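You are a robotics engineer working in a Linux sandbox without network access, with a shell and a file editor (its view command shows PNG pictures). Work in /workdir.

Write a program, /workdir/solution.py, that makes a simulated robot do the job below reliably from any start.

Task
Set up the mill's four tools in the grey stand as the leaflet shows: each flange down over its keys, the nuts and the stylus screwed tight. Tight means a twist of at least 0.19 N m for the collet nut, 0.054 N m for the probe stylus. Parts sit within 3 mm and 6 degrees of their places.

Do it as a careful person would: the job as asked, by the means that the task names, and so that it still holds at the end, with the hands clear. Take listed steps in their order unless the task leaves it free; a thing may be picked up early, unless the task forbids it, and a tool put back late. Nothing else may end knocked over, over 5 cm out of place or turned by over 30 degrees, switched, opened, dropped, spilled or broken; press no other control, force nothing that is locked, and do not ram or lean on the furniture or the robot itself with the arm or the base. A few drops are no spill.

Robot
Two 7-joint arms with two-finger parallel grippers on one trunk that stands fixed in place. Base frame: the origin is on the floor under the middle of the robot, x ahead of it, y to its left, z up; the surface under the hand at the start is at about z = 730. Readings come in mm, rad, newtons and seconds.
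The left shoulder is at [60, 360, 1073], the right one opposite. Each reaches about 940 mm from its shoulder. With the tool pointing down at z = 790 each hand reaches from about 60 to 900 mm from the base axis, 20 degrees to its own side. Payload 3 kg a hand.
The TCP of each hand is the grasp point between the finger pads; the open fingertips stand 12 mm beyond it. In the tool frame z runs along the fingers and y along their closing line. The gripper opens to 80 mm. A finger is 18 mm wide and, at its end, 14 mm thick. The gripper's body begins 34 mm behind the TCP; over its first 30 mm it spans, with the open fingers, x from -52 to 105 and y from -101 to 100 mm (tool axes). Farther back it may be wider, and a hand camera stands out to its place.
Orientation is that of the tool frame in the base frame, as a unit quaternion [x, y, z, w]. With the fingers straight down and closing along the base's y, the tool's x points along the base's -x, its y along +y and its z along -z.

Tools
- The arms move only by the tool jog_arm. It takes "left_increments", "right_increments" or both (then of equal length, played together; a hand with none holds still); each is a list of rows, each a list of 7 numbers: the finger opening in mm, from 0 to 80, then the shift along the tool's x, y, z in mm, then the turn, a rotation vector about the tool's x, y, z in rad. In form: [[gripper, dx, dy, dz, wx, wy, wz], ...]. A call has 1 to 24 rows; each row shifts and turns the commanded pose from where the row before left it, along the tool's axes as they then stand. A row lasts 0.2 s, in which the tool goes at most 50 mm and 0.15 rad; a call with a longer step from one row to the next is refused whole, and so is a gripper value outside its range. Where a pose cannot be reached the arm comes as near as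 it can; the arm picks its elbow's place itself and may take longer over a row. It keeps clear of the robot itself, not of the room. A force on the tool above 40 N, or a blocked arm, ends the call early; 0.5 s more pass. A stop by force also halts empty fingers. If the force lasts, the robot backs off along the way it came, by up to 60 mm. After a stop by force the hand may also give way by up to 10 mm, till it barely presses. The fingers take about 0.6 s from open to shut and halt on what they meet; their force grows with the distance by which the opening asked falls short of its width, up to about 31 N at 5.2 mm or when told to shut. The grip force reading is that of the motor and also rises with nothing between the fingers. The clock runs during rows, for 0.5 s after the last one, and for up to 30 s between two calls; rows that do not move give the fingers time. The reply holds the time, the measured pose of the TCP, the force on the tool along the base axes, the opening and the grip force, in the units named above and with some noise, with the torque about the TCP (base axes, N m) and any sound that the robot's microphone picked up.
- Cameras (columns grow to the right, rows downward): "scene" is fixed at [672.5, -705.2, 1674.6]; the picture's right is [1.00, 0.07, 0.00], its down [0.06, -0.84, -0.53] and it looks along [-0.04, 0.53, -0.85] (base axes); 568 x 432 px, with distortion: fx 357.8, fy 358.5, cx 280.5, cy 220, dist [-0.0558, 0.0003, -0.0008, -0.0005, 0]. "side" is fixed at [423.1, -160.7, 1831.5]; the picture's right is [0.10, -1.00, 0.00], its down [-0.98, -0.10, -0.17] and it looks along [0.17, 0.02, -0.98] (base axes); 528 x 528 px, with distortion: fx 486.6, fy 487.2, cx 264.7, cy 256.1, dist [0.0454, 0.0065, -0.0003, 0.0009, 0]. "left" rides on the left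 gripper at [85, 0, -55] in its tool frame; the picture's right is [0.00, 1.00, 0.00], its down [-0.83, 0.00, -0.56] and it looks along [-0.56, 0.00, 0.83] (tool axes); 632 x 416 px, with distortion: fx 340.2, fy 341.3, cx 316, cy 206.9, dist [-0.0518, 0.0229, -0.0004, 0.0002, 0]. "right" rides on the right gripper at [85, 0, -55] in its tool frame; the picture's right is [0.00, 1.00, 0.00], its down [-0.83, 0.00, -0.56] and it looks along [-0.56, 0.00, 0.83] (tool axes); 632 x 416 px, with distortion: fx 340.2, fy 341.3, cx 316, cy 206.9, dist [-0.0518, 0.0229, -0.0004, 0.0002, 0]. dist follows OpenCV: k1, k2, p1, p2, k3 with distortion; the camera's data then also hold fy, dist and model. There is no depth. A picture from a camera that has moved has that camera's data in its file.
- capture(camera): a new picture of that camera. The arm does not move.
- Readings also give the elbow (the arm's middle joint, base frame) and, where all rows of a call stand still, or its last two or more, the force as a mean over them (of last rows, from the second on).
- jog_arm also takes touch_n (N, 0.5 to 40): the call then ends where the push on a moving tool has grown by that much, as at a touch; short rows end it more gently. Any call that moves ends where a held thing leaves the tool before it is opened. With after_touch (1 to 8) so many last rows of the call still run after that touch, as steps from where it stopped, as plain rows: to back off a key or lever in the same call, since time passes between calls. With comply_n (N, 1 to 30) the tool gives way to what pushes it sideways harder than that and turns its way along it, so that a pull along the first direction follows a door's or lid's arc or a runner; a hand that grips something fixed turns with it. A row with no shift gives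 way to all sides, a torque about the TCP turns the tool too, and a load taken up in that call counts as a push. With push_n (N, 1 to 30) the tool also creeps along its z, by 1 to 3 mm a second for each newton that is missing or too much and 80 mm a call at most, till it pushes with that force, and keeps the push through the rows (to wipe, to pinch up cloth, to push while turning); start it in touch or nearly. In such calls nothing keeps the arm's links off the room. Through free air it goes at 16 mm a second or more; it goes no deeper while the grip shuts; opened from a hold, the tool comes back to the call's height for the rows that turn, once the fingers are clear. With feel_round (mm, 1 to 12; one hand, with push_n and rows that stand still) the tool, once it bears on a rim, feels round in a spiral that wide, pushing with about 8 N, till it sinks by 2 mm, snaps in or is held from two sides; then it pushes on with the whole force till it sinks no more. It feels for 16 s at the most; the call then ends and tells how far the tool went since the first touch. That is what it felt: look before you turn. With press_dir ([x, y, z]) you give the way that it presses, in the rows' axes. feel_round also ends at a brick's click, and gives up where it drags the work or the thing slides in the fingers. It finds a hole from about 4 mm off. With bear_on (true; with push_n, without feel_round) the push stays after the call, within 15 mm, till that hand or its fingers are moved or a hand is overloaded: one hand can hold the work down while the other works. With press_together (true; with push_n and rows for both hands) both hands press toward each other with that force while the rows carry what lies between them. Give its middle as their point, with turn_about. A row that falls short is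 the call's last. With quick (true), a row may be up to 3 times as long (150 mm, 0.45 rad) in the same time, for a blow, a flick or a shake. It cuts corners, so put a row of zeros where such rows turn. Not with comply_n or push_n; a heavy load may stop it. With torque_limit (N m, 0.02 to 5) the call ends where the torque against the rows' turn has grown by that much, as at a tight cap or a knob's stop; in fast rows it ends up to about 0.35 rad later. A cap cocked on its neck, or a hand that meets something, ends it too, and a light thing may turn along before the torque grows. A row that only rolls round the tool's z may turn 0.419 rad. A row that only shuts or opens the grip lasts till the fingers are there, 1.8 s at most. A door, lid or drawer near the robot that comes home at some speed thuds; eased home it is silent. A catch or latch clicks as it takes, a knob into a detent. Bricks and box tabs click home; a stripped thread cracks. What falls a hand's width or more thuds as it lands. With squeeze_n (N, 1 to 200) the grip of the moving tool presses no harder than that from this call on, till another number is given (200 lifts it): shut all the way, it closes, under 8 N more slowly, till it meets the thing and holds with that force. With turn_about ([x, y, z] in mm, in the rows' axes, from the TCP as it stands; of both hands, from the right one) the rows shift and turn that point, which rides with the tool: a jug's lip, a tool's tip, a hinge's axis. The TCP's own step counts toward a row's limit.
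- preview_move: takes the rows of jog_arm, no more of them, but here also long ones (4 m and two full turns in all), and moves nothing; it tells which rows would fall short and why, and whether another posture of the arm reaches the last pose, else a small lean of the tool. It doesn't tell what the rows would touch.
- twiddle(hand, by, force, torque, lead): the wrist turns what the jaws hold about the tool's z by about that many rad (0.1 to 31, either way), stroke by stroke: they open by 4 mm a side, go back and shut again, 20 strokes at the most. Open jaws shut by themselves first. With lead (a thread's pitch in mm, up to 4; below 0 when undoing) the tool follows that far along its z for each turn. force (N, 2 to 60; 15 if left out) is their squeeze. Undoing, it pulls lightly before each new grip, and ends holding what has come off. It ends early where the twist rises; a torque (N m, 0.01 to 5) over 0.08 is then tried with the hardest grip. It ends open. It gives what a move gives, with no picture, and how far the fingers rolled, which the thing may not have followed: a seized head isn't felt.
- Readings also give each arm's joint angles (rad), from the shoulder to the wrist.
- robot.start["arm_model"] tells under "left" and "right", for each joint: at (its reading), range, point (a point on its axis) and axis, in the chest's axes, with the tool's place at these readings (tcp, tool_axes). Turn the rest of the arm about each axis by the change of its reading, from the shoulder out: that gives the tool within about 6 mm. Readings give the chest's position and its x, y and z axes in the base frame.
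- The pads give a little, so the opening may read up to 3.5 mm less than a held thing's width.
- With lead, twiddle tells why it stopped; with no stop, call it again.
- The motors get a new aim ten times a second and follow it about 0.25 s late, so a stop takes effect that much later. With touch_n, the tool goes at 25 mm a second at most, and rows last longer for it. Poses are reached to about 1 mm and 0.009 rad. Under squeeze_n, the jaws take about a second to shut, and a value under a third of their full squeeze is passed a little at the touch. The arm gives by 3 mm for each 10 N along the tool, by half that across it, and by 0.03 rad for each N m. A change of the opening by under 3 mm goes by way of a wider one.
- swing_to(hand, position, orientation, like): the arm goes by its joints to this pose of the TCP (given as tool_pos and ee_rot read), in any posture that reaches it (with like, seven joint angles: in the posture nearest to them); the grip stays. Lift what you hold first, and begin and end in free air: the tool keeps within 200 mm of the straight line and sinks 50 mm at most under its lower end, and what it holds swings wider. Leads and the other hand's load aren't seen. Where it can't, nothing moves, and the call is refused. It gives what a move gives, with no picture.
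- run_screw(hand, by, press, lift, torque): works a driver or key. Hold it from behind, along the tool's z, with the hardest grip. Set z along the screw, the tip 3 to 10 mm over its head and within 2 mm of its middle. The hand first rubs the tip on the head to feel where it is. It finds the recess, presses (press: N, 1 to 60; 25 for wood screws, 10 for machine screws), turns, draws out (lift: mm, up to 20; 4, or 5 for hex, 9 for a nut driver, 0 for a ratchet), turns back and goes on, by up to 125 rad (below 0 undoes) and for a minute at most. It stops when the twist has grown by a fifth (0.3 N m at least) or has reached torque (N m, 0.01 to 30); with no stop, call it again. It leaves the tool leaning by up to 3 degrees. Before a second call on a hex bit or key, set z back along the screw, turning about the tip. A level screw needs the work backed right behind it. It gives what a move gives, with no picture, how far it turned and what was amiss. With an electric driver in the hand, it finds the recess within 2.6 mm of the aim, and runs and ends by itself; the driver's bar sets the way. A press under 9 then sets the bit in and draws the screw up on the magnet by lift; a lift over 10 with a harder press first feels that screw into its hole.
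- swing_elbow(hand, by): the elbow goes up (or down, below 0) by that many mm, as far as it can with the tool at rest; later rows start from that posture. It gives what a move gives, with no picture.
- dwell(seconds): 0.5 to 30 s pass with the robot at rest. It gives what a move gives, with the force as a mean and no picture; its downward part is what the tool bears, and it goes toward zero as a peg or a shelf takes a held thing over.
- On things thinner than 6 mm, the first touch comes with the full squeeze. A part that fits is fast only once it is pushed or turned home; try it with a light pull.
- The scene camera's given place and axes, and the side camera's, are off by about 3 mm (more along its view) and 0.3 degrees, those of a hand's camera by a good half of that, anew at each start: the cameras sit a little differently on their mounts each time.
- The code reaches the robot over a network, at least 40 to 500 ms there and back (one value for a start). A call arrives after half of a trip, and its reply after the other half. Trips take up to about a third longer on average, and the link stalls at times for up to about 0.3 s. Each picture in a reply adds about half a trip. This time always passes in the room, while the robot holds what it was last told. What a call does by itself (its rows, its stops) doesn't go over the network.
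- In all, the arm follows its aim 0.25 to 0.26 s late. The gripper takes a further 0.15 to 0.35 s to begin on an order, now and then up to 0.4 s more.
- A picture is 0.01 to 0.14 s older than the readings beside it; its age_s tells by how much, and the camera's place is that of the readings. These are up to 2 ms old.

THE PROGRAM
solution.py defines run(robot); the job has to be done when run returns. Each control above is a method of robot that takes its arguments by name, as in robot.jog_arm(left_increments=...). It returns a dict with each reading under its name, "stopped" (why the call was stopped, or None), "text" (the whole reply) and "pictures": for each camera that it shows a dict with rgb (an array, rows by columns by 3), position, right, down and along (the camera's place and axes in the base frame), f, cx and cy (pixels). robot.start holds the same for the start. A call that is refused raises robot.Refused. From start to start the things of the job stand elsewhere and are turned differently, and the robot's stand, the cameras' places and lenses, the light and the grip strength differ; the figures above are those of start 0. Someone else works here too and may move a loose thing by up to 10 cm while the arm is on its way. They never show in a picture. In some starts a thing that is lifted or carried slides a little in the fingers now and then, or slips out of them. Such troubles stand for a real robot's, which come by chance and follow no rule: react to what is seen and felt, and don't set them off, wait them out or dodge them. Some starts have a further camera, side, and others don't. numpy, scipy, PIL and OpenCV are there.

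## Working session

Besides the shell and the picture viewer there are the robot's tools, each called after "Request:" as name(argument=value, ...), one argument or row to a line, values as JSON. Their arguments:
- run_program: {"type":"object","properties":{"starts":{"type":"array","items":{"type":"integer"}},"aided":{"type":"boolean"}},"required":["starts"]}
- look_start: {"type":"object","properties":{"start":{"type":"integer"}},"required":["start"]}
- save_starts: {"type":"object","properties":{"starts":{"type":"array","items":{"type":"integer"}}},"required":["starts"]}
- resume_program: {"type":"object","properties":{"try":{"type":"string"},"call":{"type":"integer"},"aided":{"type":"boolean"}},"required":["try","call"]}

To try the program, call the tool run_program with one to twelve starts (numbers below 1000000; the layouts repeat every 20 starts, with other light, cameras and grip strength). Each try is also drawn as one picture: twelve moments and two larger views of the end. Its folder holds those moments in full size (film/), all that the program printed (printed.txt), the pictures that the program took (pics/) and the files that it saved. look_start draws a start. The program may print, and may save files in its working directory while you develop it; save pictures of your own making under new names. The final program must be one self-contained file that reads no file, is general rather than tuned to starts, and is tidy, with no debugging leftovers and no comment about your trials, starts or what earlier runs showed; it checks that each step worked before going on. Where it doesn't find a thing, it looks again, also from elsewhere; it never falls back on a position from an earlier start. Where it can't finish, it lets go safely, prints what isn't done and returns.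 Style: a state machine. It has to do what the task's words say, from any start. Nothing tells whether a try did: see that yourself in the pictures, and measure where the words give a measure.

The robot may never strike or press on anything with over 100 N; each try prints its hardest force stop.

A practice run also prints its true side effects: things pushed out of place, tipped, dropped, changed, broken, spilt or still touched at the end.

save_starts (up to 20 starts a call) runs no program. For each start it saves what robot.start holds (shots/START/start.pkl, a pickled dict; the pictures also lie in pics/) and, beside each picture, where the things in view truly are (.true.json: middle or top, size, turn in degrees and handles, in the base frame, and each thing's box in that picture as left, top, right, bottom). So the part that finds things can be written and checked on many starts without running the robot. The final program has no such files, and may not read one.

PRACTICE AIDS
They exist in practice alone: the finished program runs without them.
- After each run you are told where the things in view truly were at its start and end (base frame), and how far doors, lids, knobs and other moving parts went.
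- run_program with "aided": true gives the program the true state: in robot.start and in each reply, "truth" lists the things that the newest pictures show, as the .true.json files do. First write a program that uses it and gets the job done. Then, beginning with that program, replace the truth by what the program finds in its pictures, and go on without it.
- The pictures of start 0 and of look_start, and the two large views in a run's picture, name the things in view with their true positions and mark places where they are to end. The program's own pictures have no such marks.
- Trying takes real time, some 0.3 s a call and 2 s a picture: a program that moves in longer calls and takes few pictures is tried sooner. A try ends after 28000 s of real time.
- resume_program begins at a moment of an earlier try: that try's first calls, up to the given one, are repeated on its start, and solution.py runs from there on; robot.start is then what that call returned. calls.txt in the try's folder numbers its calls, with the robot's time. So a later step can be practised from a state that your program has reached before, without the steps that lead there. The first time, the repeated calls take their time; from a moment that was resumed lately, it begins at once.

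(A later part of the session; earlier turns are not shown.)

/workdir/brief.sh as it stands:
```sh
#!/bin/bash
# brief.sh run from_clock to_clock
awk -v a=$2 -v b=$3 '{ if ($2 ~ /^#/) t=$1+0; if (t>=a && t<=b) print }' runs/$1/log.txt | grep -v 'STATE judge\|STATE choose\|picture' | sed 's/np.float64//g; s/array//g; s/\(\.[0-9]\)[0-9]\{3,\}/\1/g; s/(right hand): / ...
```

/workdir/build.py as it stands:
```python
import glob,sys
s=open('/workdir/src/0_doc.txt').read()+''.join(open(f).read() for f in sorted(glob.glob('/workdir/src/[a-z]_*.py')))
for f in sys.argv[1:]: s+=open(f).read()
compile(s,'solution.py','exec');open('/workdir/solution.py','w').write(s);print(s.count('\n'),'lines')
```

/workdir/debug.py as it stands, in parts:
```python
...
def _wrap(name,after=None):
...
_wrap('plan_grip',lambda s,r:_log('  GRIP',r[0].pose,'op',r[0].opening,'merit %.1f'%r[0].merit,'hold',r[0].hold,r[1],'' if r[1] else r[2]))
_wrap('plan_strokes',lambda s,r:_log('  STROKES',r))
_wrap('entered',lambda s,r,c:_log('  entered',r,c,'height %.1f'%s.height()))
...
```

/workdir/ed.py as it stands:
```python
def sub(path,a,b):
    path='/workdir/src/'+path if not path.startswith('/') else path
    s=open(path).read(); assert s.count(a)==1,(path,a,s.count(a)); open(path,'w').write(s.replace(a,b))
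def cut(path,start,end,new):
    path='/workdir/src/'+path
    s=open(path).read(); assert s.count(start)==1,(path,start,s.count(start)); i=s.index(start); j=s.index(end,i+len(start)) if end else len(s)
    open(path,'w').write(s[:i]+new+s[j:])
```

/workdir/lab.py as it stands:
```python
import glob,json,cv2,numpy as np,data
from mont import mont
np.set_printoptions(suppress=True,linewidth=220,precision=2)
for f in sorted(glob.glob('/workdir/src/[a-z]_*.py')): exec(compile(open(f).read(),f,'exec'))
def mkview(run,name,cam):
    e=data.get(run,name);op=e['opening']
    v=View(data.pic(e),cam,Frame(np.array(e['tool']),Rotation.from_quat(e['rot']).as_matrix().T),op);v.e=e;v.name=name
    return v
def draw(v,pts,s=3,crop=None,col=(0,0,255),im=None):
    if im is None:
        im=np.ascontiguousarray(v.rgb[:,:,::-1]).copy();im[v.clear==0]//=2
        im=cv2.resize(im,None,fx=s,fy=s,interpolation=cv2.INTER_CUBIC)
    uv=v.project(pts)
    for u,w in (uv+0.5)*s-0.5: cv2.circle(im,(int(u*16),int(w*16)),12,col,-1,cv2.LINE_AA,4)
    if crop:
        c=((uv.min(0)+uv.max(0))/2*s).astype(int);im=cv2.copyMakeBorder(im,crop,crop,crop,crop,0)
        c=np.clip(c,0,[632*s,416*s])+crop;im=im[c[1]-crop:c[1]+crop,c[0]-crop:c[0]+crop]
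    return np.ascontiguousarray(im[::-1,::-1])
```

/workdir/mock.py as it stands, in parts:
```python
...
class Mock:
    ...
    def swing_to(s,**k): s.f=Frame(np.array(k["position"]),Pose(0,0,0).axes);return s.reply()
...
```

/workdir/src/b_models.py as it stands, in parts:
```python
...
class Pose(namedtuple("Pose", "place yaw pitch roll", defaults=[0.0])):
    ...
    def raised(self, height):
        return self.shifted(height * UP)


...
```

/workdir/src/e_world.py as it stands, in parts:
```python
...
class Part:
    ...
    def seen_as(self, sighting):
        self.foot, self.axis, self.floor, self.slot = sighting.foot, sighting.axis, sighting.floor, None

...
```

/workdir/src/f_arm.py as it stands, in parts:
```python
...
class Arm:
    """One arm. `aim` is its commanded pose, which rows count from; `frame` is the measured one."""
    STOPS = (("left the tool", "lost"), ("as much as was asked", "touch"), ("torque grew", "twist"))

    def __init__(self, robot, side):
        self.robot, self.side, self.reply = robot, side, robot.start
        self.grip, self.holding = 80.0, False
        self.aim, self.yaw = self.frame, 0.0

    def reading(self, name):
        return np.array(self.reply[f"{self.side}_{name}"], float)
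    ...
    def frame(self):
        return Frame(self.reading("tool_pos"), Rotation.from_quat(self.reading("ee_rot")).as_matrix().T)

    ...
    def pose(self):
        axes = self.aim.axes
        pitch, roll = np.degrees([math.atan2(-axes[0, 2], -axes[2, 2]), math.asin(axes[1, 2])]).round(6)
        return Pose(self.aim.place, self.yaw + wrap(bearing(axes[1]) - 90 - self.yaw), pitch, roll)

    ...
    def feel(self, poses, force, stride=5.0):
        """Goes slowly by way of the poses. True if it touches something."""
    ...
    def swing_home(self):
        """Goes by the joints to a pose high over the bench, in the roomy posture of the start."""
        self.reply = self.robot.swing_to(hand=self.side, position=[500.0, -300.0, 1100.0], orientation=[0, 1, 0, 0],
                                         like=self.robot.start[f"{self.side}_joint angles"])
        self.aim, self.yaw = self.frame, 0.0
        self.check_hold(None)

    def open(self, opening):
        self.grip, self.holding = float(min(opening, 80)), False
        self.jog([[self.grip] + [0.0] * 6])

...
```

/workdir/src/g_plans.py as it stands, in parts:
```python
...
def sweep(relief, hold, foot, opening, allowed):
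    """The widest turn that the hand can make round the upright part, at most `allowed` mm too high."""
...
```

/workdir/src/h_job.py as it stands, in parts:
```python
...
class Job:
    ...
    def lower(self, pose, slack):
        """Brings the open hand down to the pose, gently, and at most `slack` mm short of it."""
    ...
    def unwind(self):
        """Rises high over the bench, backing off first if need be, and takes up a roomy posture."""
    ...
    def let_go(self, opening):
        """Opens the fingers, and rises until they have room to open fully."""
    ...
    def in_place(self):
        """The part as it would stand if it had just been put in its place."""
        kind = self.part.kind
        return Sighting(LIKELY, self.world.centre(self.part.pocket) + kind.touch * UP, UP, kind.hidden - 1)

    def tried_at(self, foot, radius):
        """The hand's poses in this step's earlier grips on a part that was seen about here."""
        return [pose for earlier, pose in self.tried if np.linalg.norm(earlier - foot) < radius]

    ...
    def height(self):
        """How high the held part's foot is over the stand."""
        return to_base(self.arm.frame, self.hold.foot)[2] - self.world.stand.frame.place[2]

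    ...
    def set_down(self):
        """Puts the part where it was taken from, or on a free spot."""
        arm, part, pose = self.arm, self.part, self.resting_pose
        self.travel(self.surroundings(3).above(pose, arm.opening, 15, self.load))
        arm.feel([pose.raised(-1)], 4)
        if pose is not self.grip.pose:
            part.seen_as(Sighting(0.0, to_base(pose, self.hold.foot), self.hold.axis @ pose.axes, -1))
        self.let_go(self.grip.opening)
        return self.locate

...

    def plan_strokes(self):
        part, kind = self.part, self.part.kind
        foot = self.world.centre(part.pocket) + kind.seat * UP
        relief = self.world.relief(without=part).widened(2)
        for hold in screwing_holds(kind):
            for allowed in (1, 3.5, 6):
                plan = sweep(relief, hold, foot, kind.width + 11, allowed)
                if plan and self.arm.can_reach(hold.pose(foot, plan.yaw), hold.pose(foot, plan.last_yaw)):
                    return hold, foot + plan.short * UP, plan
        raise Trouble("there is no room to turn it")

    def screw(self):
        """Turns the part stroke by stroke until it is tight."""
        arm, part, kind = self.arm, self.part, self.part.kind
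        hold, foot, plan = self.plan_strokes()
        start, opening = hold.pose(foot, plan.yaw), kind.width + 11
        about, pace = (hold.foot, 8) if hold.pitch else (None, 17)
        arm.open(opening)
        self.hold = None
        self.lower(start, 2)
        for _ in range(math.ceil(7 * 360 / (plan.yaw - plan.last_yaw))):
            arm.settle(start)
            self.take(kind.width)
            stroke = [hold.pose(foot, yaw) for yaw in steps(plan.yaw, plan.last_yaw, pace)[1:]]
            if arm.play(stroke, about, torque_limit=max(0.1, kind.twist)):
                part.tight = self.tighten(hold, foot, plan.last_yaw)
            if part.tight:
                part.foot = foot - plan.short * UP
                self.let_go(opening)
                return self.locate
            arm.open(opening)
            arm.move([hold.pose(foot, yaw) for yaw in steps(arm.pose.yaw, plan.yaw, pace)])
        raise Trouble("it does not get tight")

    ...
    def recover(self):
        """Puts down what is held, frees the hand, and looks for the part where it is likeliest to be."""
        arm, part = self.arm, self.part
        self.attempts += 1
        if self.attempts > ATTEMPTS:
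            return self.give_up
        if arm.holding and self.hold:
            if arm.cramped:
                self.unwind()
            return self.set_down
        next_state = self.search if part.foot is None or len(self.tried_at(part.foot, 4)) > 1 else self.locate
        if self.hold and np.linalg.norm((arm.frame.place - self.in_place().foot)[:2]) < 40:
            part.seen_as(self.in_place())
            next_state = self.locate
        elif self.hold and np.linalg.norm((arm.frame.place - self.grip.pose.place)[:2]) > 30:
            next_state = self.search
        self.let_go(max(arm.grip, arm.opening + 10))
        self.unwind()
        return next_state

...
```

```bash
cd /workdir && ./brief.sh 021_start16 690 900 240 | head -90
```

```text
 698.2 #1 13 [ 653.5 -235. 936.8] yaw -175 p -84 F [-0.6, 0.4, 0.2] Tz 0.02 op 79.8 j7 0.75 ['right hand out of reach, approached as far as the arm can: row 2 (row 2: joint 5 at its end (1 is at the shoul']
 TROUBLE Trouble('the arm was stopped (blocked)')
 698.2 #1 STATE recover ('drill', 2) att 0
 700.1 #3 1 [ 653.4 -235.1 939.9] yaw -175 p -84 F [0.3, -0.2, -0.7] Tz 0.0 op 79.8 j7 0.717 ['right hand out of reach, approached as far as the arm can: row 1 (row 1: joint 5 at its end (1 is at the shoul']
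 701.2 #4 6 [ 653.5 -235.3 942.5] yaw -175 p -84 F [0.5, -0.3, 1.5] Tz -0.02 op 79.8 j7 0.717 ['right hand out of reach, approached as far as the arm can: row 2 (row 2: joint 5 at its end (1 is at the shoul']
 702.9 #5 7 [ 572.2 -241.4 985.1] yaw -176 p -84 F [-0.3, 0.3, 0.1] Tz -0.01 op 79.8 j7 0.429 ['right hand out of reach, approached as far as the arm can: row 5 (row 5: joint 5 at its end (1 is at the shoul']
 706.8 #6 0 {'hand': 'right', 'position': [500.0, -300.0, 1100.0], 'orientation': [0, 1, 0, 0], 'like': [1.644, 1.19, -1.257, 2.342, -2.773, 0.801, 0.925]} [ 499.6 -300.1 1100.4] yaw -0 p 0 F [-0.2, 0.5, 0.1] Tz 0.01 op 79.8 j7 0.632 
 706.8 #6 STATE locate ('drill', 2) att 1
 SEEN search 0.00 centre [ 670.3 -230.8 900.1] foot z 860.1 tilt 0.0 bearing 0 slot None TRUE [576.0, -330.0, 734.0] yaw -146.0 tilt 90 z [730.0, 738.0]
 713.2 #10 STATE search ('drill', 2) att 1.5
 721.7 #15 7 [ 594.4 -14.2 1098.5] yaw 0 p -20 F [0.1, 0.3, -0.5] Tz -0.01 op 79.8 j7 1.037 ['right hand out of reach, approached as far as the arm can: row 5 (row 5: joint 1 at its end (1 is at the shoul']
 TROUBLE Trouble('the arm was stopped (blocked)')
 721.7 #15 STATE recover ('drill', 2) att 4.5
 723.5 #17 1 [ 594.7 -15.7 1101.6] yaw 0 p -20 F [0.3, -1.5, -0.6] Tz -0.03 op 79.8 j7 1.033 ['right hand out of reach, approached as far as the arm can: row 1 (row 1: joint 1 at its end (1 is at the shoul']
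 727.5 #19 0 {'hand': 'right', 'position': [500.0, -300.0, 1100.0], 'orientation': [0, 1, 0, 0], 'like': [1.644, 1.19, -1.257, 2.342, -2.773, 0.801, 0.925]} [ 500. -299.9 1100.5] yaw 0 p 0 F [0.3, -0.4, -0.4] Tz 0.01 op 79.8 j7 0.796 
 727.5 #19 STATE search ('drill', 2) att 5.5
 734.2 #24 7 [ 593.9 -14.1 1099.5] yaw -0 p -20 F [0.0, -0.5, -0.1] Tz 0.02 op 79.8 j7 1.037 ['right hand out of reach, approached as far as the arm can: row 5 (row 5: joint 1 at its end (1 is at the shoul']
 TROUBLE Trouble('the arm was stopped (blocked)')
 734.2 #24 STATE recover ('drill', 2) att 8.5
 736.0 #26 1 [ 594.2 -15.5 1101.8] yaw -0 p -20 F [0.6, 0.5, 0.2] Tz -0.04 op 79.8 j7 1.035 ['right hand out of reach, approached as far as the arm can: row 1 (row 1: joint 1 at its end (1 is at the shoul']
 740.3 #28 0 {'hand': 'right', 'position': [500.0, -300.0, 1100.0], 'orientation': [0, 1, 0, 0], 'like': [1.644, 1.19, -1.257, 2.342, -2.773, 0.801, 0.925]} [ 499.8 -299.4 1099.9] yaw 0 p -0 F [0.2, 0.4, 0.3] Tz -0.01 op 79.8 j7 0.625 
 740.3 #28 STATE search ('drill', 2) att 9.5
 748.3 #33 7 [ 594.8 -12.5 1099.3] yaw -0 p -20 F [1.0, 0.1, -0.1] Tz 0.02 op 79.8 j7 1.065 ['right hand out of reach, approached as far as the arm can: row 5 (row 5: joint 1 at its end (1 is at the shoul']
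 TROUBLE Trouble('the arm was stopped (blocked)')
 748.3 #33 STATE recover ('drill', 2) att 12.5
 754.4 #37 0 {'hand': 'right', 'position': [500.0, -300.0, 1100.0], 'orientation': [0, 1, 0, 0], 'like': [1.644, 1.19, -1.257, 2.342, -2.773, 0.801, 0.925]} [ 500.4 -300.4 1100.4] yaw 0 p 0 F [0.0, 0.3, -0.2] Tz 0.01 op 79.8 j7 0.794 
 754.4 #37 STATE search ('drill', 2) att 13.5
 761.0 #42 7 [ 593.9 -12.8 1099.3] yaw -0 p -20 F [-0.3, 0.1, -0.5] Tz 0.0 op 79.8 j7 1.038 ['right hand out of reach, approached as far as the arm can: row 5 (row 5: joint 1 at its end (1 is at the shoul']
 TROUBLE Trouble('the arm was stopped (blocked)')
 761.0 #42 STATE recover ('drill', 2) att 16.5
 767.4 #46 0 {'hand': 'right', 'position': [500.0, -300.0, 1100.0], 'orientation': [0, 1, 0, 0], 'like': [1.644, 1.19, -1.257, 2.342, -2.773, 0.801, 0.925]} [ 499.7 -300.2 1100.3] yaw 0 p 0 F [-0.1, -0.5, 0.6] Tz 0.03 op 79.8 j7 0.757 
 767.4 #46 STATE search ('drill', 2) att 17.5
 773.6 #51 7 [ 594.8 -14.3 1096.5] yaw -0 p -20 F [0.6, -0.1, 0.0] Tz 0.0 op 79.8 j7 1.054 ['right hand out of reach, approached as far as the arm can: row 5 (row 5: joint 1 at its end (1 is at the shoul']
 TROUBLE Trouble('the arm was stopped (blocked)')
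 773.6 #51 STATE recover ('drill', 2) att 20.5
 775.4 #53 1 [ 595.9 -15.8 1101.3] yaw -0 p -20 F [-0.1, 0.0, -0.3] Tz -0.02 op 79.8 j7 1.049 ['right hand out of reach, approached as far as the arm can: row 1 (row 1: joint 1 at its end (1 is at the shoul']
 779.7 #55 0 {'hand': 'right', 'position': [500.0, -300.0, 1100.0], 'orientation': [0, 1, 0, 0], 'like': [1.644, 1.19, -1.257, 2.342, -2.773, 0.801, 0.925]} [ 499.8 -299.7 1100.4] yaw 0 p 0 F [0.4, -0.2, -0.1] Tz -0.01 op 79.8 j7 0.628 
 779.7 #55 STATE search ('drill', 2) att 21.5
 786.2 #60 7 [ 596.8 -17.5 1099. ] yaw -0 p -20 F [0.8, 0.1, 0.2] Tz 0.02 op 79.8 j7 1.03 ['right hand out of reach, approached as far as the arm can: row 5 (row 5: joint 1 at its end (1 is at the shoul']
 TROUBLE Trouble('the arm was stopped (blocked)')
 786.2 #60 STATE recover ('drill', 2) att 24.5
 788.0 #62 1 [ 596.4 -17.7 1101.8] yaw -0 p -20 F [-0.3, 0.3, 0.6] Tz -0.04 op 79.8 j7 1.03 ['right hand out of reach, approached as far as the arm can: row 1 (row 1: joint 1 at its end (1 is at the shoul']
 792.4 #64 0 {'hand': 'right', 'position': [500.0, -300.0, 1100.0], 'orientation': [0, 1, 0, 0], 'like': [1.644, 1.19, -1.257, 2.342, -2.773, 0.801, 0.925]} [ 499.6 -299.4 1100.2] yaw 0 p 0 F [0.3, 1.0, 0.0] Tz 0.02 op 79.8 j7 0.63 
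 792.4 #64 STATE search ('drill', 2) att 25.5
 798.7 #69 7 [ 594.2 -14.4 1096.6] yaw -0 p -20 F [-0.1, 0.0, 1.0] Tz -0.03 op 79.8 j7 1.054 ['right hand out of reach, approached as far as the arm can: row 5 (row 5: joint 1 at its end (1 is at the shoul']
 TROUBLE Trouble('the arm was stopped (blocked)')
 798.7 #69 STATE recover ('drill', 2) att 28.5
 800.5 #71 1 [ 595. -14.7 1101.6] yaw -0 p -20 F [0.2, -0.4, -0.2] Tz 0.0 op 79.8 j7 1.051 ['right hand out of reach, approached as far as the arm can: row 1 (row 1: joint 1 at its end (1 is at the shoul']
 804.9 #73 0 {'hand': 'right', 'position': [500.0, -300.0, 1100.0], 'orientation': [0, 1, 0, 0], 'like': [1.644, 1.19, -1.257, 2.342, -2.773, 0.801, 0.925]} [ 500. -300. 1100.2] yaw 0 p 0 F [-0.5, 0.5, -0.3] Tz 0.01 op 79.8 j7 0.625 
 804.9 #73 STATE search ('drill', 2) att 29.5
 LEADS None []
 804.9 #73 STATE give_up ('drill', 2) att 32.5
 806.7 #75 STATE locate ('nut', 0) att 0
 SEEN judge 0.61 centre [ 608.1 -448.3 766.1] foot z 753.9 tilt 0.0 bearing 0 slot None TRUE [607.0, -448.0, 766.0] yaw -90.0 tilt 0 z [754.0, 779.0]
 812.1 #79 STATE grasp ('nut', 0) att 1
 GRIP Pose(place=([ 608.1, -448.3, 778.9]), yaw=(40.0), pitch=(0.0), roll=(0.0)) op 59 merit -0.1 hold Hold(foot=([ 0., 0., 25.]), axis=([ 0., 0., -1.]), slot=None) Landing(yaw=(41.7), last_yaw=(-78.2), short=(0.0)) 
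 822.2 #85 STATE lift ('nut', 0) att 1
 823.4 #86 STATE carry ('nut', 0) att 1
 831.0 #88 STATE insert ('nut', 0) att 1
 839.2 #94 4 {'touch_n': 4} [670.8 -65.6 904. ] yaw 42 p -0 F [1.4, 0.2, -0.6] Tz 0.02 op 40.9 j7 0.251 ['stopped in row 4 TOUCH
 842.7 #95 15 {'push_n': 2.5} [670.3 -66. 903.5] yaw -70 p -0 F [-0.1, 1.1, 0.7] Tz -0.02 op 40.4 j7 2.094 ['right hand out of reach, approached as far as the arm can: row 14 (row 14: joint 1, 7 at its end (1 is at the ']
 entered True [670.5 -65.9 824.1] height 53.1
 842.7 #95 STATE screw ('nut', 0) att 1
 preview right hand would fall short: row 10 (row 10: joint 1, 7 at its end (1 is at the shoulder); short by 2.0 mm and 0.157 rad; another posture of the arm reaches the last pose)
 preview right hand would fall short: row 3, 7, 8, 9 (row 3: joint 1 at its end (1 is at the shoulder); short by 1.0 mm and 0.506 rad; another posture of the arm reaches the last pose)
 preview right hand would fall short: row 3, 7, 8, 9 (row 3: joint 1 at its end (1 is at the shoulder); short by 1.0 mm and 0.506 rad; another posture of the arm reaches the last pose)
 preview right hand would fall short: row 3, 4, 5, 7, 8, 9 (row 3: joint 1 at its end (1 is at the shoulder); short by 3.0 mm and 0.785 rad; no clear posture reaches the last pose from here; it does with the t
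 preview right hand would fall short: row 3, 4, 7, 8, 9 (row 3: joint 1 at its end (1 is at the shoulder); short by 2.0 mm and 0.803 rad; no clear posture reaches the last pose from here; it does with the tool
 preview right hand would fall short: row 3, 4, 7, 8, 9 (row 3: joint 1 at its end (1 is at the shoulder); short by 2.0 mm and 0.803 rad; no clear posture reaches the last pose from here; it does with the tool
 preview right hand would fall short: row 4 (row 4: joint 1, 2, 7 at its end (1 is at the shoulder); short by 1.0 mm and 0.419 rad; another posture of the arm reaches the last pose)
 preview right hand would fall short: row 4 (row 4: joint 1, 2, 7 at its end (1 is at the shoulder); short by 2.0 mm and 0.419 rad; another posture of the arm reaches the last pose)
 preview right hand would fall short: row 4 (row 4: joint 1, 2, 7 at its end (1 is at the shoulder); short by 2.0 mm and 0.419 rad; another posture of the arm reaches the last pose)
 TROUBLE Trouble('there is no room to turn it')
 842.7 #104 STATE recover ('nut', 0) att 1
 849.7 #106 0 {'hand': 'right', 'position': [500.0, -300.0, 1100.0], 'orientation': [0, 1, 0, 0], 'like': [1.644, 1.19, -1.257, 2.342, -2.773, 0.801, 0.925]} [ 499.9 -300.3 1099.6] yaw -0 p 0 F [0.1, -0.4, -11.1] Tz 0.01 op 40.3 j7 0.635 
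 849.7 #106 STATE set_down ('nut', 0) att 2
 852.0 #107 8 [ 583.9 -405.9 891.1] yaw 29 p 0 F [-1.3, 1.3, -6.8] Tz 0.0 op 40.5 j7 0.037 ['stopped in row 8 the force on the tool passed its limit at 40 N (the readings are from after the']
 TROUBLE Trouble('the arm was stopped (blocked)')
 852.0 #107 STATE recover ('nut', 0) att 2
 852.0 #107 STATE set_down ('nut', 0) att 3
 853.1 #108 3 [ 587. -407.4 888.8] yaw 30 p 1 F [-0.9, 2.2, -7.7] Tz -0.02 op 40.6 j7 0.007 ['stopped in row 2 the force on the tool passed its limit at 40 N (the readings are from after the']
 TROUBLE Trouble('the arm was stopped (blocked)')
 853.1 #108 STATE recover ('nut', 0) att 3
 853.1 #108 STATE set_down ('nut', 0) att 4
 854.3 #109 3 [ 594.5 -409.8 885.8] yaw 32 p 1 r 2 F [-2.0, 3.3, -6.1] Tz 0.0 op 40.8 j7 -0.033 ['stopped in row 2 the force on the tool passed its limit at 40 N (the readings are from after the']
 TROUBLE Trouble('the arm was stopped (blocked)')
 854.3 #109 STATE recover ('nut', 0) att 4
 854.3 #109 STATE set_down ('nut', 0) att 5
 855.5 #110 3 [ 599.6 -415.7 882.3] yaw 33 p 2 r 2 F [-1.3, 2.0, -6.0] Tz -0.02 op 41.2 j7 -0.063 ['stopped in row 2 the force on the tool passed its limit at 40 N (the readings are from after the']
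 TROUBLE Trouble('the arm was stopped (blocked)')
```

```bash
cd /workdir && cat ed.py mock.py story.py | head -150; ls runs
```

```text
def sub(path,a,b):
    path='/workdir/src/'+path if not path.startswith('/') else path
    s=open(path).read(); assert s.count(a)==1,(path,a,s.count(a)); open(path,'w').write(s.replace(a,b))
def cut(path,start,end,new):
    path='/workdir/src/'+path
    s=open(path).read(); assert s.count(start)==1,(path,start,s.count(start)); i=s.index(start); j=s.index(end,i+len(start)) if end else len(s)
    open(path,'w').write(s[:i]+new+s[j:])
"""kinematic mock: shakes out logic errors, no pictures"""
import sys,time
from lab import *
def world(W):
    W.stand.frame=Frame(np.array([670,-189.8,824.]),frame_along(UP,heading(-90)));W.rack.frame=Frame(np.array([600,132,824.]),frame_along(UP,heading(90)));W.tray.frame=Frame(np.array([604,-512,754.]),frame_along(UP,heading(90)))
    xy=[(559,91),(559,173),(641,91),(641,173),(547,-512),(547,-570),(547,-454),(667,-446),(667,-490),(667,-534),(602,-449),(607,-512),(612,-576),(667,-578)]
    for p,q,s in zip(W.parts,xy,[55,115,150,105]+[None]*10):
        p.foot=np.r_[q,W.home(p.kind).frame.place[2]-p.kind.sink];p.floor=p.kind.sink-1;p.slot=s
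class Mock:
    class Refused(Exception): pass
    def __init__(s,verbose=False):
        s.f=Frame(np.array([500,-247,1039.]),Pose(0,0,0).axes);s.op=80;s.clock=0;s.job=None;s.n=0;s.turn=0;s.v=verbose;s.start=s.reply()
    def reply(s,stop=None):
        r=dict(stopped=stop,text=stop or '',clock=s.clock)
        for h in('left','right'): r.update({h+'_tool_pos':s.f.place.copy(),h+'_ee_rot':Rotation.from_matrix(s.f.axes.T).as_quat(),h+'_opening':s.op,h+'_ft_torque':[0,0,0.5*(s.turn>1500)]})
        return r
    def jog_arm(s,right_increments,**k):
        J=s.job;s.n+=1;s.clock+=0.7;assert 1<=len(right_increments)<=24
        for r in right_increments:
            r=np.array(r,float);assert np.linalg.norm(r[1:4])<=50 and (np.linalg.norm(r[4:])<=0.15 or (not r[1:6].any() and abs(r[6])<=0.419)),r
            s.op=r[0] or (J.part.kind.width if sys._getframe(2).f_code.co_name=='take' and sys._getframe(3).f_code.co_name=='screw' else (J.grip.width or J.part.kind.width) if s.op>(J.grip.width or J.part.kind.width) else s.op)
            a=np.array(k.get('turn_about',[0,0,0]));A=turned(r[4:]).T@s.f.axes
            s.f=Frame(to_base(s.f,r[1:4]+a)-a@A,A);s.clock+=max(0.2,np.linalg.norm(r[1:4])/25*('touch_n' in k))
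            if 'torque_limit' in k:
                s.turn+=math.degrees(np.linalg.norm(r[4:]))
                if s.turn>1500: return s.reply('torque grew')
            if 'touch_n' in k and J.hold and s.state=='insert':
                d=824+J.part.kind.touch-to_base(s.f,J.hold.foot)[2]
                if d>0: s.f=Frame(s.f.place+d*UP,s.f.axes);s.turn=0;return s.reply('as much as was asked')
        if s.v: print('     ',len(right_increments),s.f.place,k.keys())
        return s.reply()
    def swing_to(s,**k): s.f=Frame(np.array(k["position"]),Pose(0,0,0).axes);return s.reply()
    def dwell(s,seconds): s.clock+=seconds;return s.reply()
    def preview_move(s,right_increments): assert len(right_increments)<=24;return s.reply()
def make(verbose=False):
    M=Mock(verbose);J=Job(M);M.job=J;world(J.world);J.arm.look=lambda c:None;J.check_hold=lambda *a:None
    def close_look(p,v):
        return Sighting(1,p.foot,p.axis,p.floor)
    J.world.close_look=close_look;globals()['slot_bearing']=lambda f,v:55;import lab;lab.slot_bearing=lambda f,v:55
    return M,J
def go(M,J,show=True):
    st=J.choose
    while st:
        M.state=st.__name__;t=time.time();st=st()
        if show and M.state in('grasp','screw','set_down'): print('%5.0f %3d'%(M.clock,M.n),M.state,J.part.kind.name,J.grip.pose,J.grip.opening,J.landing,'%.1fs'%(time.time()-t),J.plan_strokes()[0].pitch if M.state=='screw' else '',J.plan_strokes()[1:] if M.state=='screw' else '')
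if __name__=='__main__':
    M,J=make();t=time.time();go(M,J);print(M.clock,M.n,time.time()-t)
"""story.py run... : one line per step that had trouble"""
import sys,re,glob
full='-f' in sys.argv
for d in [d for a in sys.argv[1:] if a[0]!='-' for d in sorted(glob.glob('runs/'+a+'*'),key=lambda x:int(x.split('start')[1]))]:
    try: L=open(d+'/log.txt').read().replace('np.float64','').replace('np.int64','').replace('array','').split('\n')
    except OSError: print(d,'no log');continue
    steps=[];cur=None
    n=lambda s:[round(float(x)) for x in re.findall(r'-?\d+\.?\d*(?:e-?\d+)?',s)]
    for l in L:
        m=re.search(r"^ *([\d.]+) #(\d+) STATE (\w+) (.*) att",l)
        if m:
            t,st,who=m.group(1),m.group(3),m.group(4)
            if st=='choose': cur=dict(who=None,ev=[],bad=False,t=t);steps.append(cur)
            elif cur:
                if st!='finish': cur['who']=who
                if st=='give_up': cur['ev'].append('**GIVE UP**');cur['bad']=True
                if st=='screw': cur['ev'].append('screw')
            continue
        if not cur: 
            if 'TROUBLE' in l: print(d,l)
            continue
        if 'Traceback' in l: cur['ev'].append('**CRASH**');cur['bad']=True
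        if 'INJECT' in l: cur['ev'].append('INJ%s'%n(l.split('[')[1]));cur['bad']=True
        elif 'TROUBLE' in l and 'injected' not in l: cur['ev'].append('!!%s@%s'%(l.split('(',1)[1][1:-2][:60],t));cur['bad']=True
        elif 'LEADS' in l: cur['ev'].append('search');cur['bad']=True
        elif 'SEEN' in l:
            m=re.search(r'SEEN (\w+) ([\d.]+) centre (\[.*?\]) foot z \S+ tilt (\S+) bearing (\S+) slot \S+ ?(?:TRUE (\[.*?\]) yaw (\S+) tilt (\S+))?',l)
            if m.group(1)!='judge': cur['ev'].append('miss'+('(true %s t%s)'%(n(m.group(6)),m.group(8)) if m.group(6) and full else ''));continue
            c=n(m.group(3));e=''
            if m.group(6):
                T=n(m.group(6));err=max(abs(a-b) for a,b in zip(c,T));te=abs(float(m.group(8))-float(m.group(4)))
                if err>4 or te>5: e='(TRUE %s t%s)'%(T,m.group(8))
            else: e='(no truth)'
            cur['ev'].append('%s%s%s'%(str(c).replace(' ',''),' t%.0f b%s'%(float(m.group(4)),m.group(5)) if float(m.group(4))>3 else '',e))
        elif 'GRIP' in l:
            m=re.search(r'yaw=\(?([-\d.e]+)\)?, pitch=\(?([-\d.e]+)\)?, roll=\(?([-\d.e]+)',l);g=[round(float(x)) for x in m.groups()]
            cur['ev'].append('%s(%d,%d%s)'%('G' if 'Landing' in l else 'lay',g[0],g[1],',r%d'%g[2] if g[2] else ''))
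        elif 'HELD' in l: cur['ev'].append('held p%s'%re.search(r'pitch (\S+)',l).group(1))
        elif 'entered False' in l:
            if cur['ev'][-1].startswith('rim'): cur['ev'][-1]='rim%d'%(int(cur['ev'][-1][3:])+1)
            else: cur['ev'].append('rim1')
    print('==',d,'clock',t)
    for s in steps:
        if s['bad'] or len(s['ev'])>6: print(' ',s['t'],s['who'],' '.join(s['ev'][2:] if not full else s['ev']).replace(', ',',')[:2500 if full else 620])
002_start6
003_start0
004_start0
005_start0
006_start0
007_start0
008_start0
009_start11
009_start6
010_start0
011_start1
011_start2
011_start3
011_start4
011_start5
011_start7
012_start1
012_start10
012_start12
012_start13
012_start7
012_start8
012_start9
013_start4
013_start7
014_start4
014_start7
015_start0
016_start1
016_start10
016_start11
016_start12
016_start13
016_start2
016_start3
016_start5
016_start8
016_start9
017_start13
018_start13
019_start0
019_start2
019_start4
019_start7
019_start8
019_start9
020_start14
020_start15
020_start16
020_start17
020_start18
020_start19
020_start21
020_start25
021_start16
```

```bash
cd /workdir && cat src/c_pictures.py
```

```text
# ---------------------------------------------------------------- pictures

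PAINTS = ("red", "green", "blue", "gold", "black", "steel", "slate", "white")


class Camera:
    """What is learnt about the hand camera: its white point and the errors of its stated place."""

    def __init__(self):
        self.white = np.full(3, 220.0)
        self.offset = np.zeros(3)
        self.mount = np.zeros(6)

    def align(self, views):
        """Ties the camera's stated places to the readings of the hand, which is what the arm is steered by."""
        self.offset = np.mean([to_base(view.hand, CAMERA_PLACE) - view.place for view in views], 0)

    def balance(self, views):
        pixels = np.concatenate([view.rgb[::2, ::2].reshape(-1, 3) for view in views])
        pale = pixels.min(1)
        self.white = pixels[pale >= np.percentile(pale, 97)].mean(0)
        for view in views:
            view.cache.clear()


class View:
    """One picture, with the maps that shapes are matched against."""

    def __init__(self, picture, camera, hand, opening):
        self.camera, self.hand, self.rgb, self.cache = camera, hand, picture["rgb"], {}
        self.place = np.array(picture["position"], float)
        self.axes = np.array([picture["right"], picture["down"], picture["along"]], float)
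        self.focal = np.array([picture["f"], picture.get("fy", picture["f"])])
        self.middle = np.array([picture["cx"], picture["cy"]])
        self.distortion = np.array(picture.get("dist", np.zeros(5)), float)
        self.clear = np.zeros(self.rgb.shape[:2], np.uint8)
        self.clear[3:-3, 3:-3] = 1
        self.heeded = np.ones(self.clear.shape, np.float32)
        for side in (-1, 1):
            for thickness, depths in ((14.5, (-7, 12.5)), (28, (-36, -7))):
                box = grid((-10, 10), side * (opening / 2 + np.array([-1, thickness])), depths)
                corners = self.project(to_base(hand, box), distort=False)
                cv2.fillConvexPoly(self.clear, cv2.convexHull(corners.round().astype(np.int32)), 0)

    def pose(self, mount=None):
        mount = self.camera.mount if mount is None else mount
        return self.place + self.camera.offset + mount[:3] @ self.axes, turned(mount[3:]) @ self.axes

    @property
    def eye(self):
        return self.pose()[0]

    def project(self, points, mount=None, distort=True):
        eye, axes = self.pose(mount)
        seen = (points - eye) @ axes.T
        flat = np.clip(seen[..., :2] / np.maximum(seen[..., 2:], 1.0), -3, 3)
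        if distort:
            k1, k2, p1, p2, k3 = self.distortion
            x, y = flat[..., 0], flat[..., 1]
            rr = np.minimum(x * x + y * y, 1.6)
            scale = 1 + rr * (k1 + rr * (k2 + rr * k3))
            flat = np.stack([x * scale + 2 * p1 * x * y + p2 * (rr + 2 * x * x),
                             y * scale + 2 * p2 * x * y + p1 * (rr + 2 * y * y)], -1)
        return flat * self.focal + self.middle

    def ground(self, pixels, height):
        """Where the rays through these pixels cross the given height."""
        eye, axes = self.pose()
        flat = ((pixels - self.middle) / self.focal).reshape(-1, 1, 2)
        flat = cv2.undistortPoints(flat, np.eye(3), self.distortion).reshape(-1, 2)
        rays = np.c_[flat, np.ones(len(flat))] @ axes
        return eye + rays * ((height - eye[2]) / np.minimum(rays[:, 2], -0.05))[:, None]

    def read(self, image, pixels):
        """The image's values at the nearest pixels; its border stands for what lies outside."""
        rows, columns = image.shape[:2]
        index = np.rint(pixels).astype(int)
        return image[np.clip(index[..., 1], 0, rows - 1), np.clip(index[..., 0], 0, columns - 1)]

    def paint(self, name, points):
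        pixels = self.project(points)
        return self.read(self.paints[..., PAINTS.index(name)], pixels) * self.read(self.clear, pixels)

    def discount(self, points, share):
        """Heeds the edges within the outline of these points only by that share."""
        hull, inside = cv2.convexHull(self.project(points).round().astype(np.int32)), np.zeros_like(self.clear)
        cv2.fillConvexPoly(inside, hull, 1)
        self.heeded[cv2.dilate(inside, None, iterations=2) > 0] *= share
        self.cache.clear()

    def ignore(self, points):
        """Does not heed the edges that run through these points."""
        line = np.zeros_like(self.clear)
        columns, rows = np.clip(np.rint(self.project(points)), 0, np.array(line.shape[::-1]) - 1).astype(int).T
        line[rows, columns] = 1
        self.heeded[cv2.dilate(line, None, iterations=3) > 0] = 0
        self.cache.clear()

    def cached(self, key, make):
        if key not in self.cache:
            self.cache[key] = make()
        return self.cache[key]

    @property
    def colours(self):
        return self.cached("colours", lambda: cv2.GaussianBlur(
            (self.rgb / self.camera.white).astype(np.float32), (0, 0), 0.7))

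    @property
    def paints(self):
        """How well each pixel fits each paint, from 0 to 1."""
        def make():
            r, g, b = np.moveaxis(self.colours, -1, 0)
            value = self.colours.max(-1)
            scale = value + 0.04
            strength = (value - self.colours.min(-1)) / scale
            return np.stack([
                ramp((r - np.maximum(g, b)) / scale, 0.2, 0.38) * ramp((g - b) / scale, 0.22, 0.12),
                ramp((g - np.maximum(r, b)) / scale, 0.08, 0.25),
                ramp((b - r) / scale, 0.2, 0.36) * ramp((b - g) / scale, 0.08, 0.18),
                ramp((g - b) / scale, 0.29, 0.42) * ramp((r - g) / scale, -0.1, 0.0),
                ramp(value, 0.38, 0.22) * ramp(strength, 0.45, 0.25),
                ramp(value, 0.2, 0.35) * ramp(strength, 0.4, 0.15),
                ramp((b - r) / scale, -0.03, 0.05) * ramp(value, 0.75, 0.6) * ramp(value, 0.12, 0.2),
                ramp(value, 0.33, 0.45) * ramp(strength, 0.26, 0.17) * ramp((b - r) / scale, 0.08, 0.03),
            ], -1)
        return self.cached("paints", make)

    def grain(self, blur):
        """Direction of the heeded edges as (cos, sin) of twice their normal's angle, faded where they are faint."""
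        def make():
            tone = cv2.GaussianBlur(np.sqrt(self.colours), (0, 0), blur)
            gx, gy = (cv2.Sobel(tone, cv2.CV_32F, *order, scale=0.125) for order in ((1, 0), (0, 1)))
            xx, yy, xy = (gx * gx).sum(-1), (gy * gy).sum(-1), (gx * gy).sum(-1)
            heeded = cv2.dilate(self.heeded, np.ones((3, 3), np.uint8), iterations=round(blur))
            return np.stack([xx - yy, 2 * xy], -1) * (heeded / (xx + yy + (0.03 / (blur + 0.5)) ** 2))[..., None]
        return self.cached(blur, make)

    def normals(self, points, tangents, mount=None):
        pixels = self.project(points, mount)
        along = unit(self.project(points + 0.2 * tangents, mount) - pixels)
        return pixels, np.stack([-along[..., 1], along[..., 0]], -1)

    def nearest_edges(self, pixels, normals, reach):
        """For each pixel: the offset along its normal to the likeliest edge, and how distinct that is."""
        offsets = np.arange(-reach - 1.0, reach + 1.01, 0.25)
        where = (pixels[:, None] + offsets[:, None] * normals[:, None]).astype(np.float32)
        profile = cv2.remap(self.colours, where[..., 0], where[..., 1], cv2.INTER_CUBIC)
        slope = np.linalg.norm(profile[:, 4:] - profile[:, :-4], axis=-1) / np.sqrt(
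            np.maximum(profile.mean((1, 2)), 0.1))[:, None]
        offsets = offsets[2:-2]
        before, peak, after = slope[:, :-2], slope[:, 1:-1], slope[:, 2:]
        merit = peak * ((peak >= before) & (peak > after)) * np.exp(-0.5 * (offsets[1:-1] / (0.7 * reach)) ** 2)
        best = (np.arange(len(pixels)), merit.argmax(1))
        bend = np.maximum(2 * peak[best] - before[best] - after[best], 1e-6)
        offset = offsets[1:-1][best[1]] + 0.25 * np.clip(0.5 * (after[best] - before[best]) / bend, -1, 1)
        return offset, ramp(peak[best], 0.015, 0.08) * (merit[best] > 0)


Fit = namedtuple("Fit", "frame mount support")


def fit_edges(outline, frame, views, slack, mount_slack=0.0, reaches=(4, 2.5, 2, 1.5, 1.5)):
    """Moves a rigid model until its edges lie on those of the pictures.

    outline(view, frame) gives the visible edges in the model's own frame. slack is how far each of the three
    shifts and three turns (in that frame) may be off, 0 for not at all; mount_slack likewise for the camera.
    """
    slack = np.r_[slack, np.broadcast_to(mount_slack, 6)]
    free = np.flatnonzero(slack)
    mount = views[0].camera.mount

    def placed(state):
        return Fit(Frame(to_base(frame, state[:3]), turned(state[3:6]).T @ frame.axes), mount + state[6:], 0.0)

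    def misses(state, matches):
        now = placed(state)
        return np.concatenate([((view.project(to_base(now.frame, points), now.mount) - goals) * normals).sum(1)
                               for view, points, goals, normals, _, _ in matches])

    state, support = np.zeros(12), 0.0
    for reach in reaches:
        now, matches = placed(state), []
        for view in views:
            edges = outline(view, now.frame)
            pixels, normals = view.normals(to_base(now.frame, edges.points), edges.tangents @ now.frame.axes, now.mount)
            use = (view.read(view.clear, pixels) > 0) & (edges.weights > 0)
            if use.any():
                offset, distinct = view.nearest_edges(pixels[use], normals[use], reach)
                matches.append((view, edges.points[use], pixels[use] + offset[:, None] * normals[use], normals[use],
                                distinct, edges.weights[use]))
        if not matches:
            break
        distinct, weights = (np.concatenate([match[k] for match in matches]) for k in (4, 5))
        miss = misses(state, matches)
        slopes = np.stack([(misses(state + 1e-4 * np.eye(12)[k], matches) - miss) / 1e-4 for k in free], 1)
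        for _ in range(6):
            trust = distinct * weights / (1 + (miss / (0.3 * reach)) ** 2)
            step = -np.linalg.solve(slopes.T @ (slopes * trust[:, None]) + np.diag(slack[free] ** -2.0),
                                    slopes.T @ (trust * miss) + state[free] / slack[free] ** 2)
            state[free] += step
            miss = miss + slopes @ step
        support = float(np.average(ramp(distinct, 0, 0.4) * ramp(np.abs(miss), 1.3, 0.7), weights=weights))
    return placed(state)._replace(support=support)
```

```bash
cd /workdir && cat > /tmp/e1.py <<'EOF'
from ed import *
sub('f_arm.py','''    STOPS = (''','''    ROOMY = [0.1, -0.3, 0.1, 2.45, 0.03, 1.0, 0.2]      # joint angles
    STOPS = (''')
sub('f_arm.py','''        """Goes by the joints to a pose high over the bench, in the roomy posture of the start."""
        self.reply = self.robot.swing_to(hand=self.side, position=[500.0, -300.0, 1100.0], orientation=[0, 1, 0, 0],
                                         like=self.robot.start[f"{self.side}_joint angles"])
''','''        """Goes by the joints to a pose high over the bench, in a roomy posture."""
        self.reply = self.robot.swing_to(hand=self.side, position=[500, -300, 1100], orientation=[0, 1, 0, 0],
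                                         like=self.ROOMY)
''')
sub('h_job.py','''        hold, foot, plan = self.plan_strokes()
        start, opening = hold.pose(foot, plan.yaw), kind.width + 11
        about, pace = (hold.foot, 8) if hold.pitch else (None, 17)
        arm.open(opening)
        self.hold = None
        self.lower(start, 2)
''','''        opening, self.hold = kind.width + 11, None
        arm.open(opening)
        hold, foot, plan = self.plan_strokes(opening)
        start, about, pace = hold.pose(foot, plan.yaw), hold.foot if hold.pitch else None, 8 if hold.pitch else 17
        self.lower(start, 2)
''')
sub('h_job.py','def plan_strokes(self):','def plan_strokes(self, opening):')
sub('h_job.py','plan = sweep(relief, hold, foot, kind.width + 11, allowed)','plan = sweep(relief, hold, foot, opening, allowed)')
sub('h_job.py','''        arm, part, pose = self.arm, self.part, self.resting_pose
''','''        arm, part, pose, self.resting_pose = self.arm, self.part, self.resting_pose, None
''')
cut('h_job.py','''        if arm.holding and self.hold:
            if arm.cramped:''','''        self.let_go(max(arm.grip''','''        near_place = self.hold and np.linalg.norm((arm.frame.place - self.in_place().foot)[:2]) < 40
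        if arm.holding and self.hold and not (near_place and self.height() < part.kind.caught):
            if arm.cramped:
                self.unwind()
            if self.resting_pose:
                return self.set_down
            arm.feel([arm.pose.raised(-350)], 4)
        next_state = self.search if part.foot is None or len(self.tried_at(part.foot, 4)) > 1 else self.locate
        if near_place:
            part.seen_as(self.in_place())
            next_state = self.locate
        elif self.hold and np.linalg.norm((arm.frame.place - self.grip.pose.place)[:2]) > 30:
            next_state = self.search
''')
sub('/workdir/debug.py',"_wrap('plan_strokes',lambda s,r:","_wrap('plan_strokes',lambda s,r,*a:")
sub('/workdir/mock.py',"J.plan_strokes()[0].pitch if M.state=='screw' else '',J.plan_strokes()[1:] if","J.plan_strokes(J.part.kind.width+11)[0].pitch if M.state=='screw' else '',J.plan_strokes(J.part.kind.width+11)[1:] if")
EOF
PYTHONPATH=. python /tmp/e1.py && python build.py debug.py && python mock.py | tail -8 | cut -c1-250; python story.py 019_ 016_ | cut -c1-400
```

```text
2034 lines
  493 259 screw nut Pose(place=array([ 602., -449.,  779.]), yaw=np.float64(40.0), pitch=np.float64(0.0), roll=np.float64(0.0)) 59 Landing(yaw=np.float64(41.67198475346693), last_yaw=np.float64(-78.32801524653307), short=np.float64(0.0)) 0.4s 0.0 (ar
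  510 268 grasp nut Pose(place=array([ 607., -512.,  779.]), yaw=np.float64(40.0), pitch=np.float64(0.0), roll=np.float64(0.0)) 59 Landing(yaw=np.float64(139.09748223135497), last_yaw=np.float64(19.097482231354974), short=np.float64(0.0)) 0.3s  
  639 345 screw nut Pose(place=array([ 607., -512.,  779.]), yaw=np.float64(40.0), pitch=np.float64(0.0), roll=np.float64(0.0)) 59 Landing(yaw=np.float64(139.09748223135497), last_yaw=np.float64(19.097482231354974), short=np.float64(0.0)) 0.3s 0.0 (a
  658 354 grasp nut Pose(place=array([ 610.93, -573.34,  774.06]), yaw=np.float64(112.0), pitch=np.float64(-35.0), roll=np.float64(0.0)) 59 Landing(yaw=np.float64(7.958621370071725), last_yaw=np.float64(-92.04137862992827), short=np.float64(0.0)) 2.3
  866 471 screw nut Pose(place=array([ 610.93, -573.34,  774.06]), yaw=np.float64(112.0), pitch=np.float64(-35.0), roll=np.float64(0.0)) 59 Landing(yaw=np.float64(7.958621370071725), last_yaw=np.float64(-92.04137862992827), short=np.float64(0.0)) 0.4
  886 480 grasp stylus Pose(place=array([ 667., -578.,  769.]), yaw=np.float64(20.0), pitch=np.float64(0.0), roll=np.float64(0.0)) 31 Landing(yaw=np.float64(20.424473325016635), last_yaw=np.float64(-99.57552667498337), short=np.float64(0.0)) 0.3s  
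  986 527 screw stylus Pose(place=array([ 667., -578.,  769.]), yaw=np.float64(20.0), pitch=np.float64(0.0), roll=np.float64(0.0)) 31 Landing(yaw=np.float64(20.424473325016635), last_yaw=np.float64(-99.57552667498337), short=np.float64(0.0)) 0.4s 0.0
991.7000000000634 531 21.607444763183594Traceback (most recent call last):
  File "/workdir/story.py", line 28, in <module>
    if m.group(1)!='judge': cur['ev'].append('miss'+('(true %s t%s)'%(n(m.group(6)),m.group(8)) if m.group(6) and full else ''));continue
       ^^^^^^^
AttributeError: 'NoneType' object has no attribute 'group'
```

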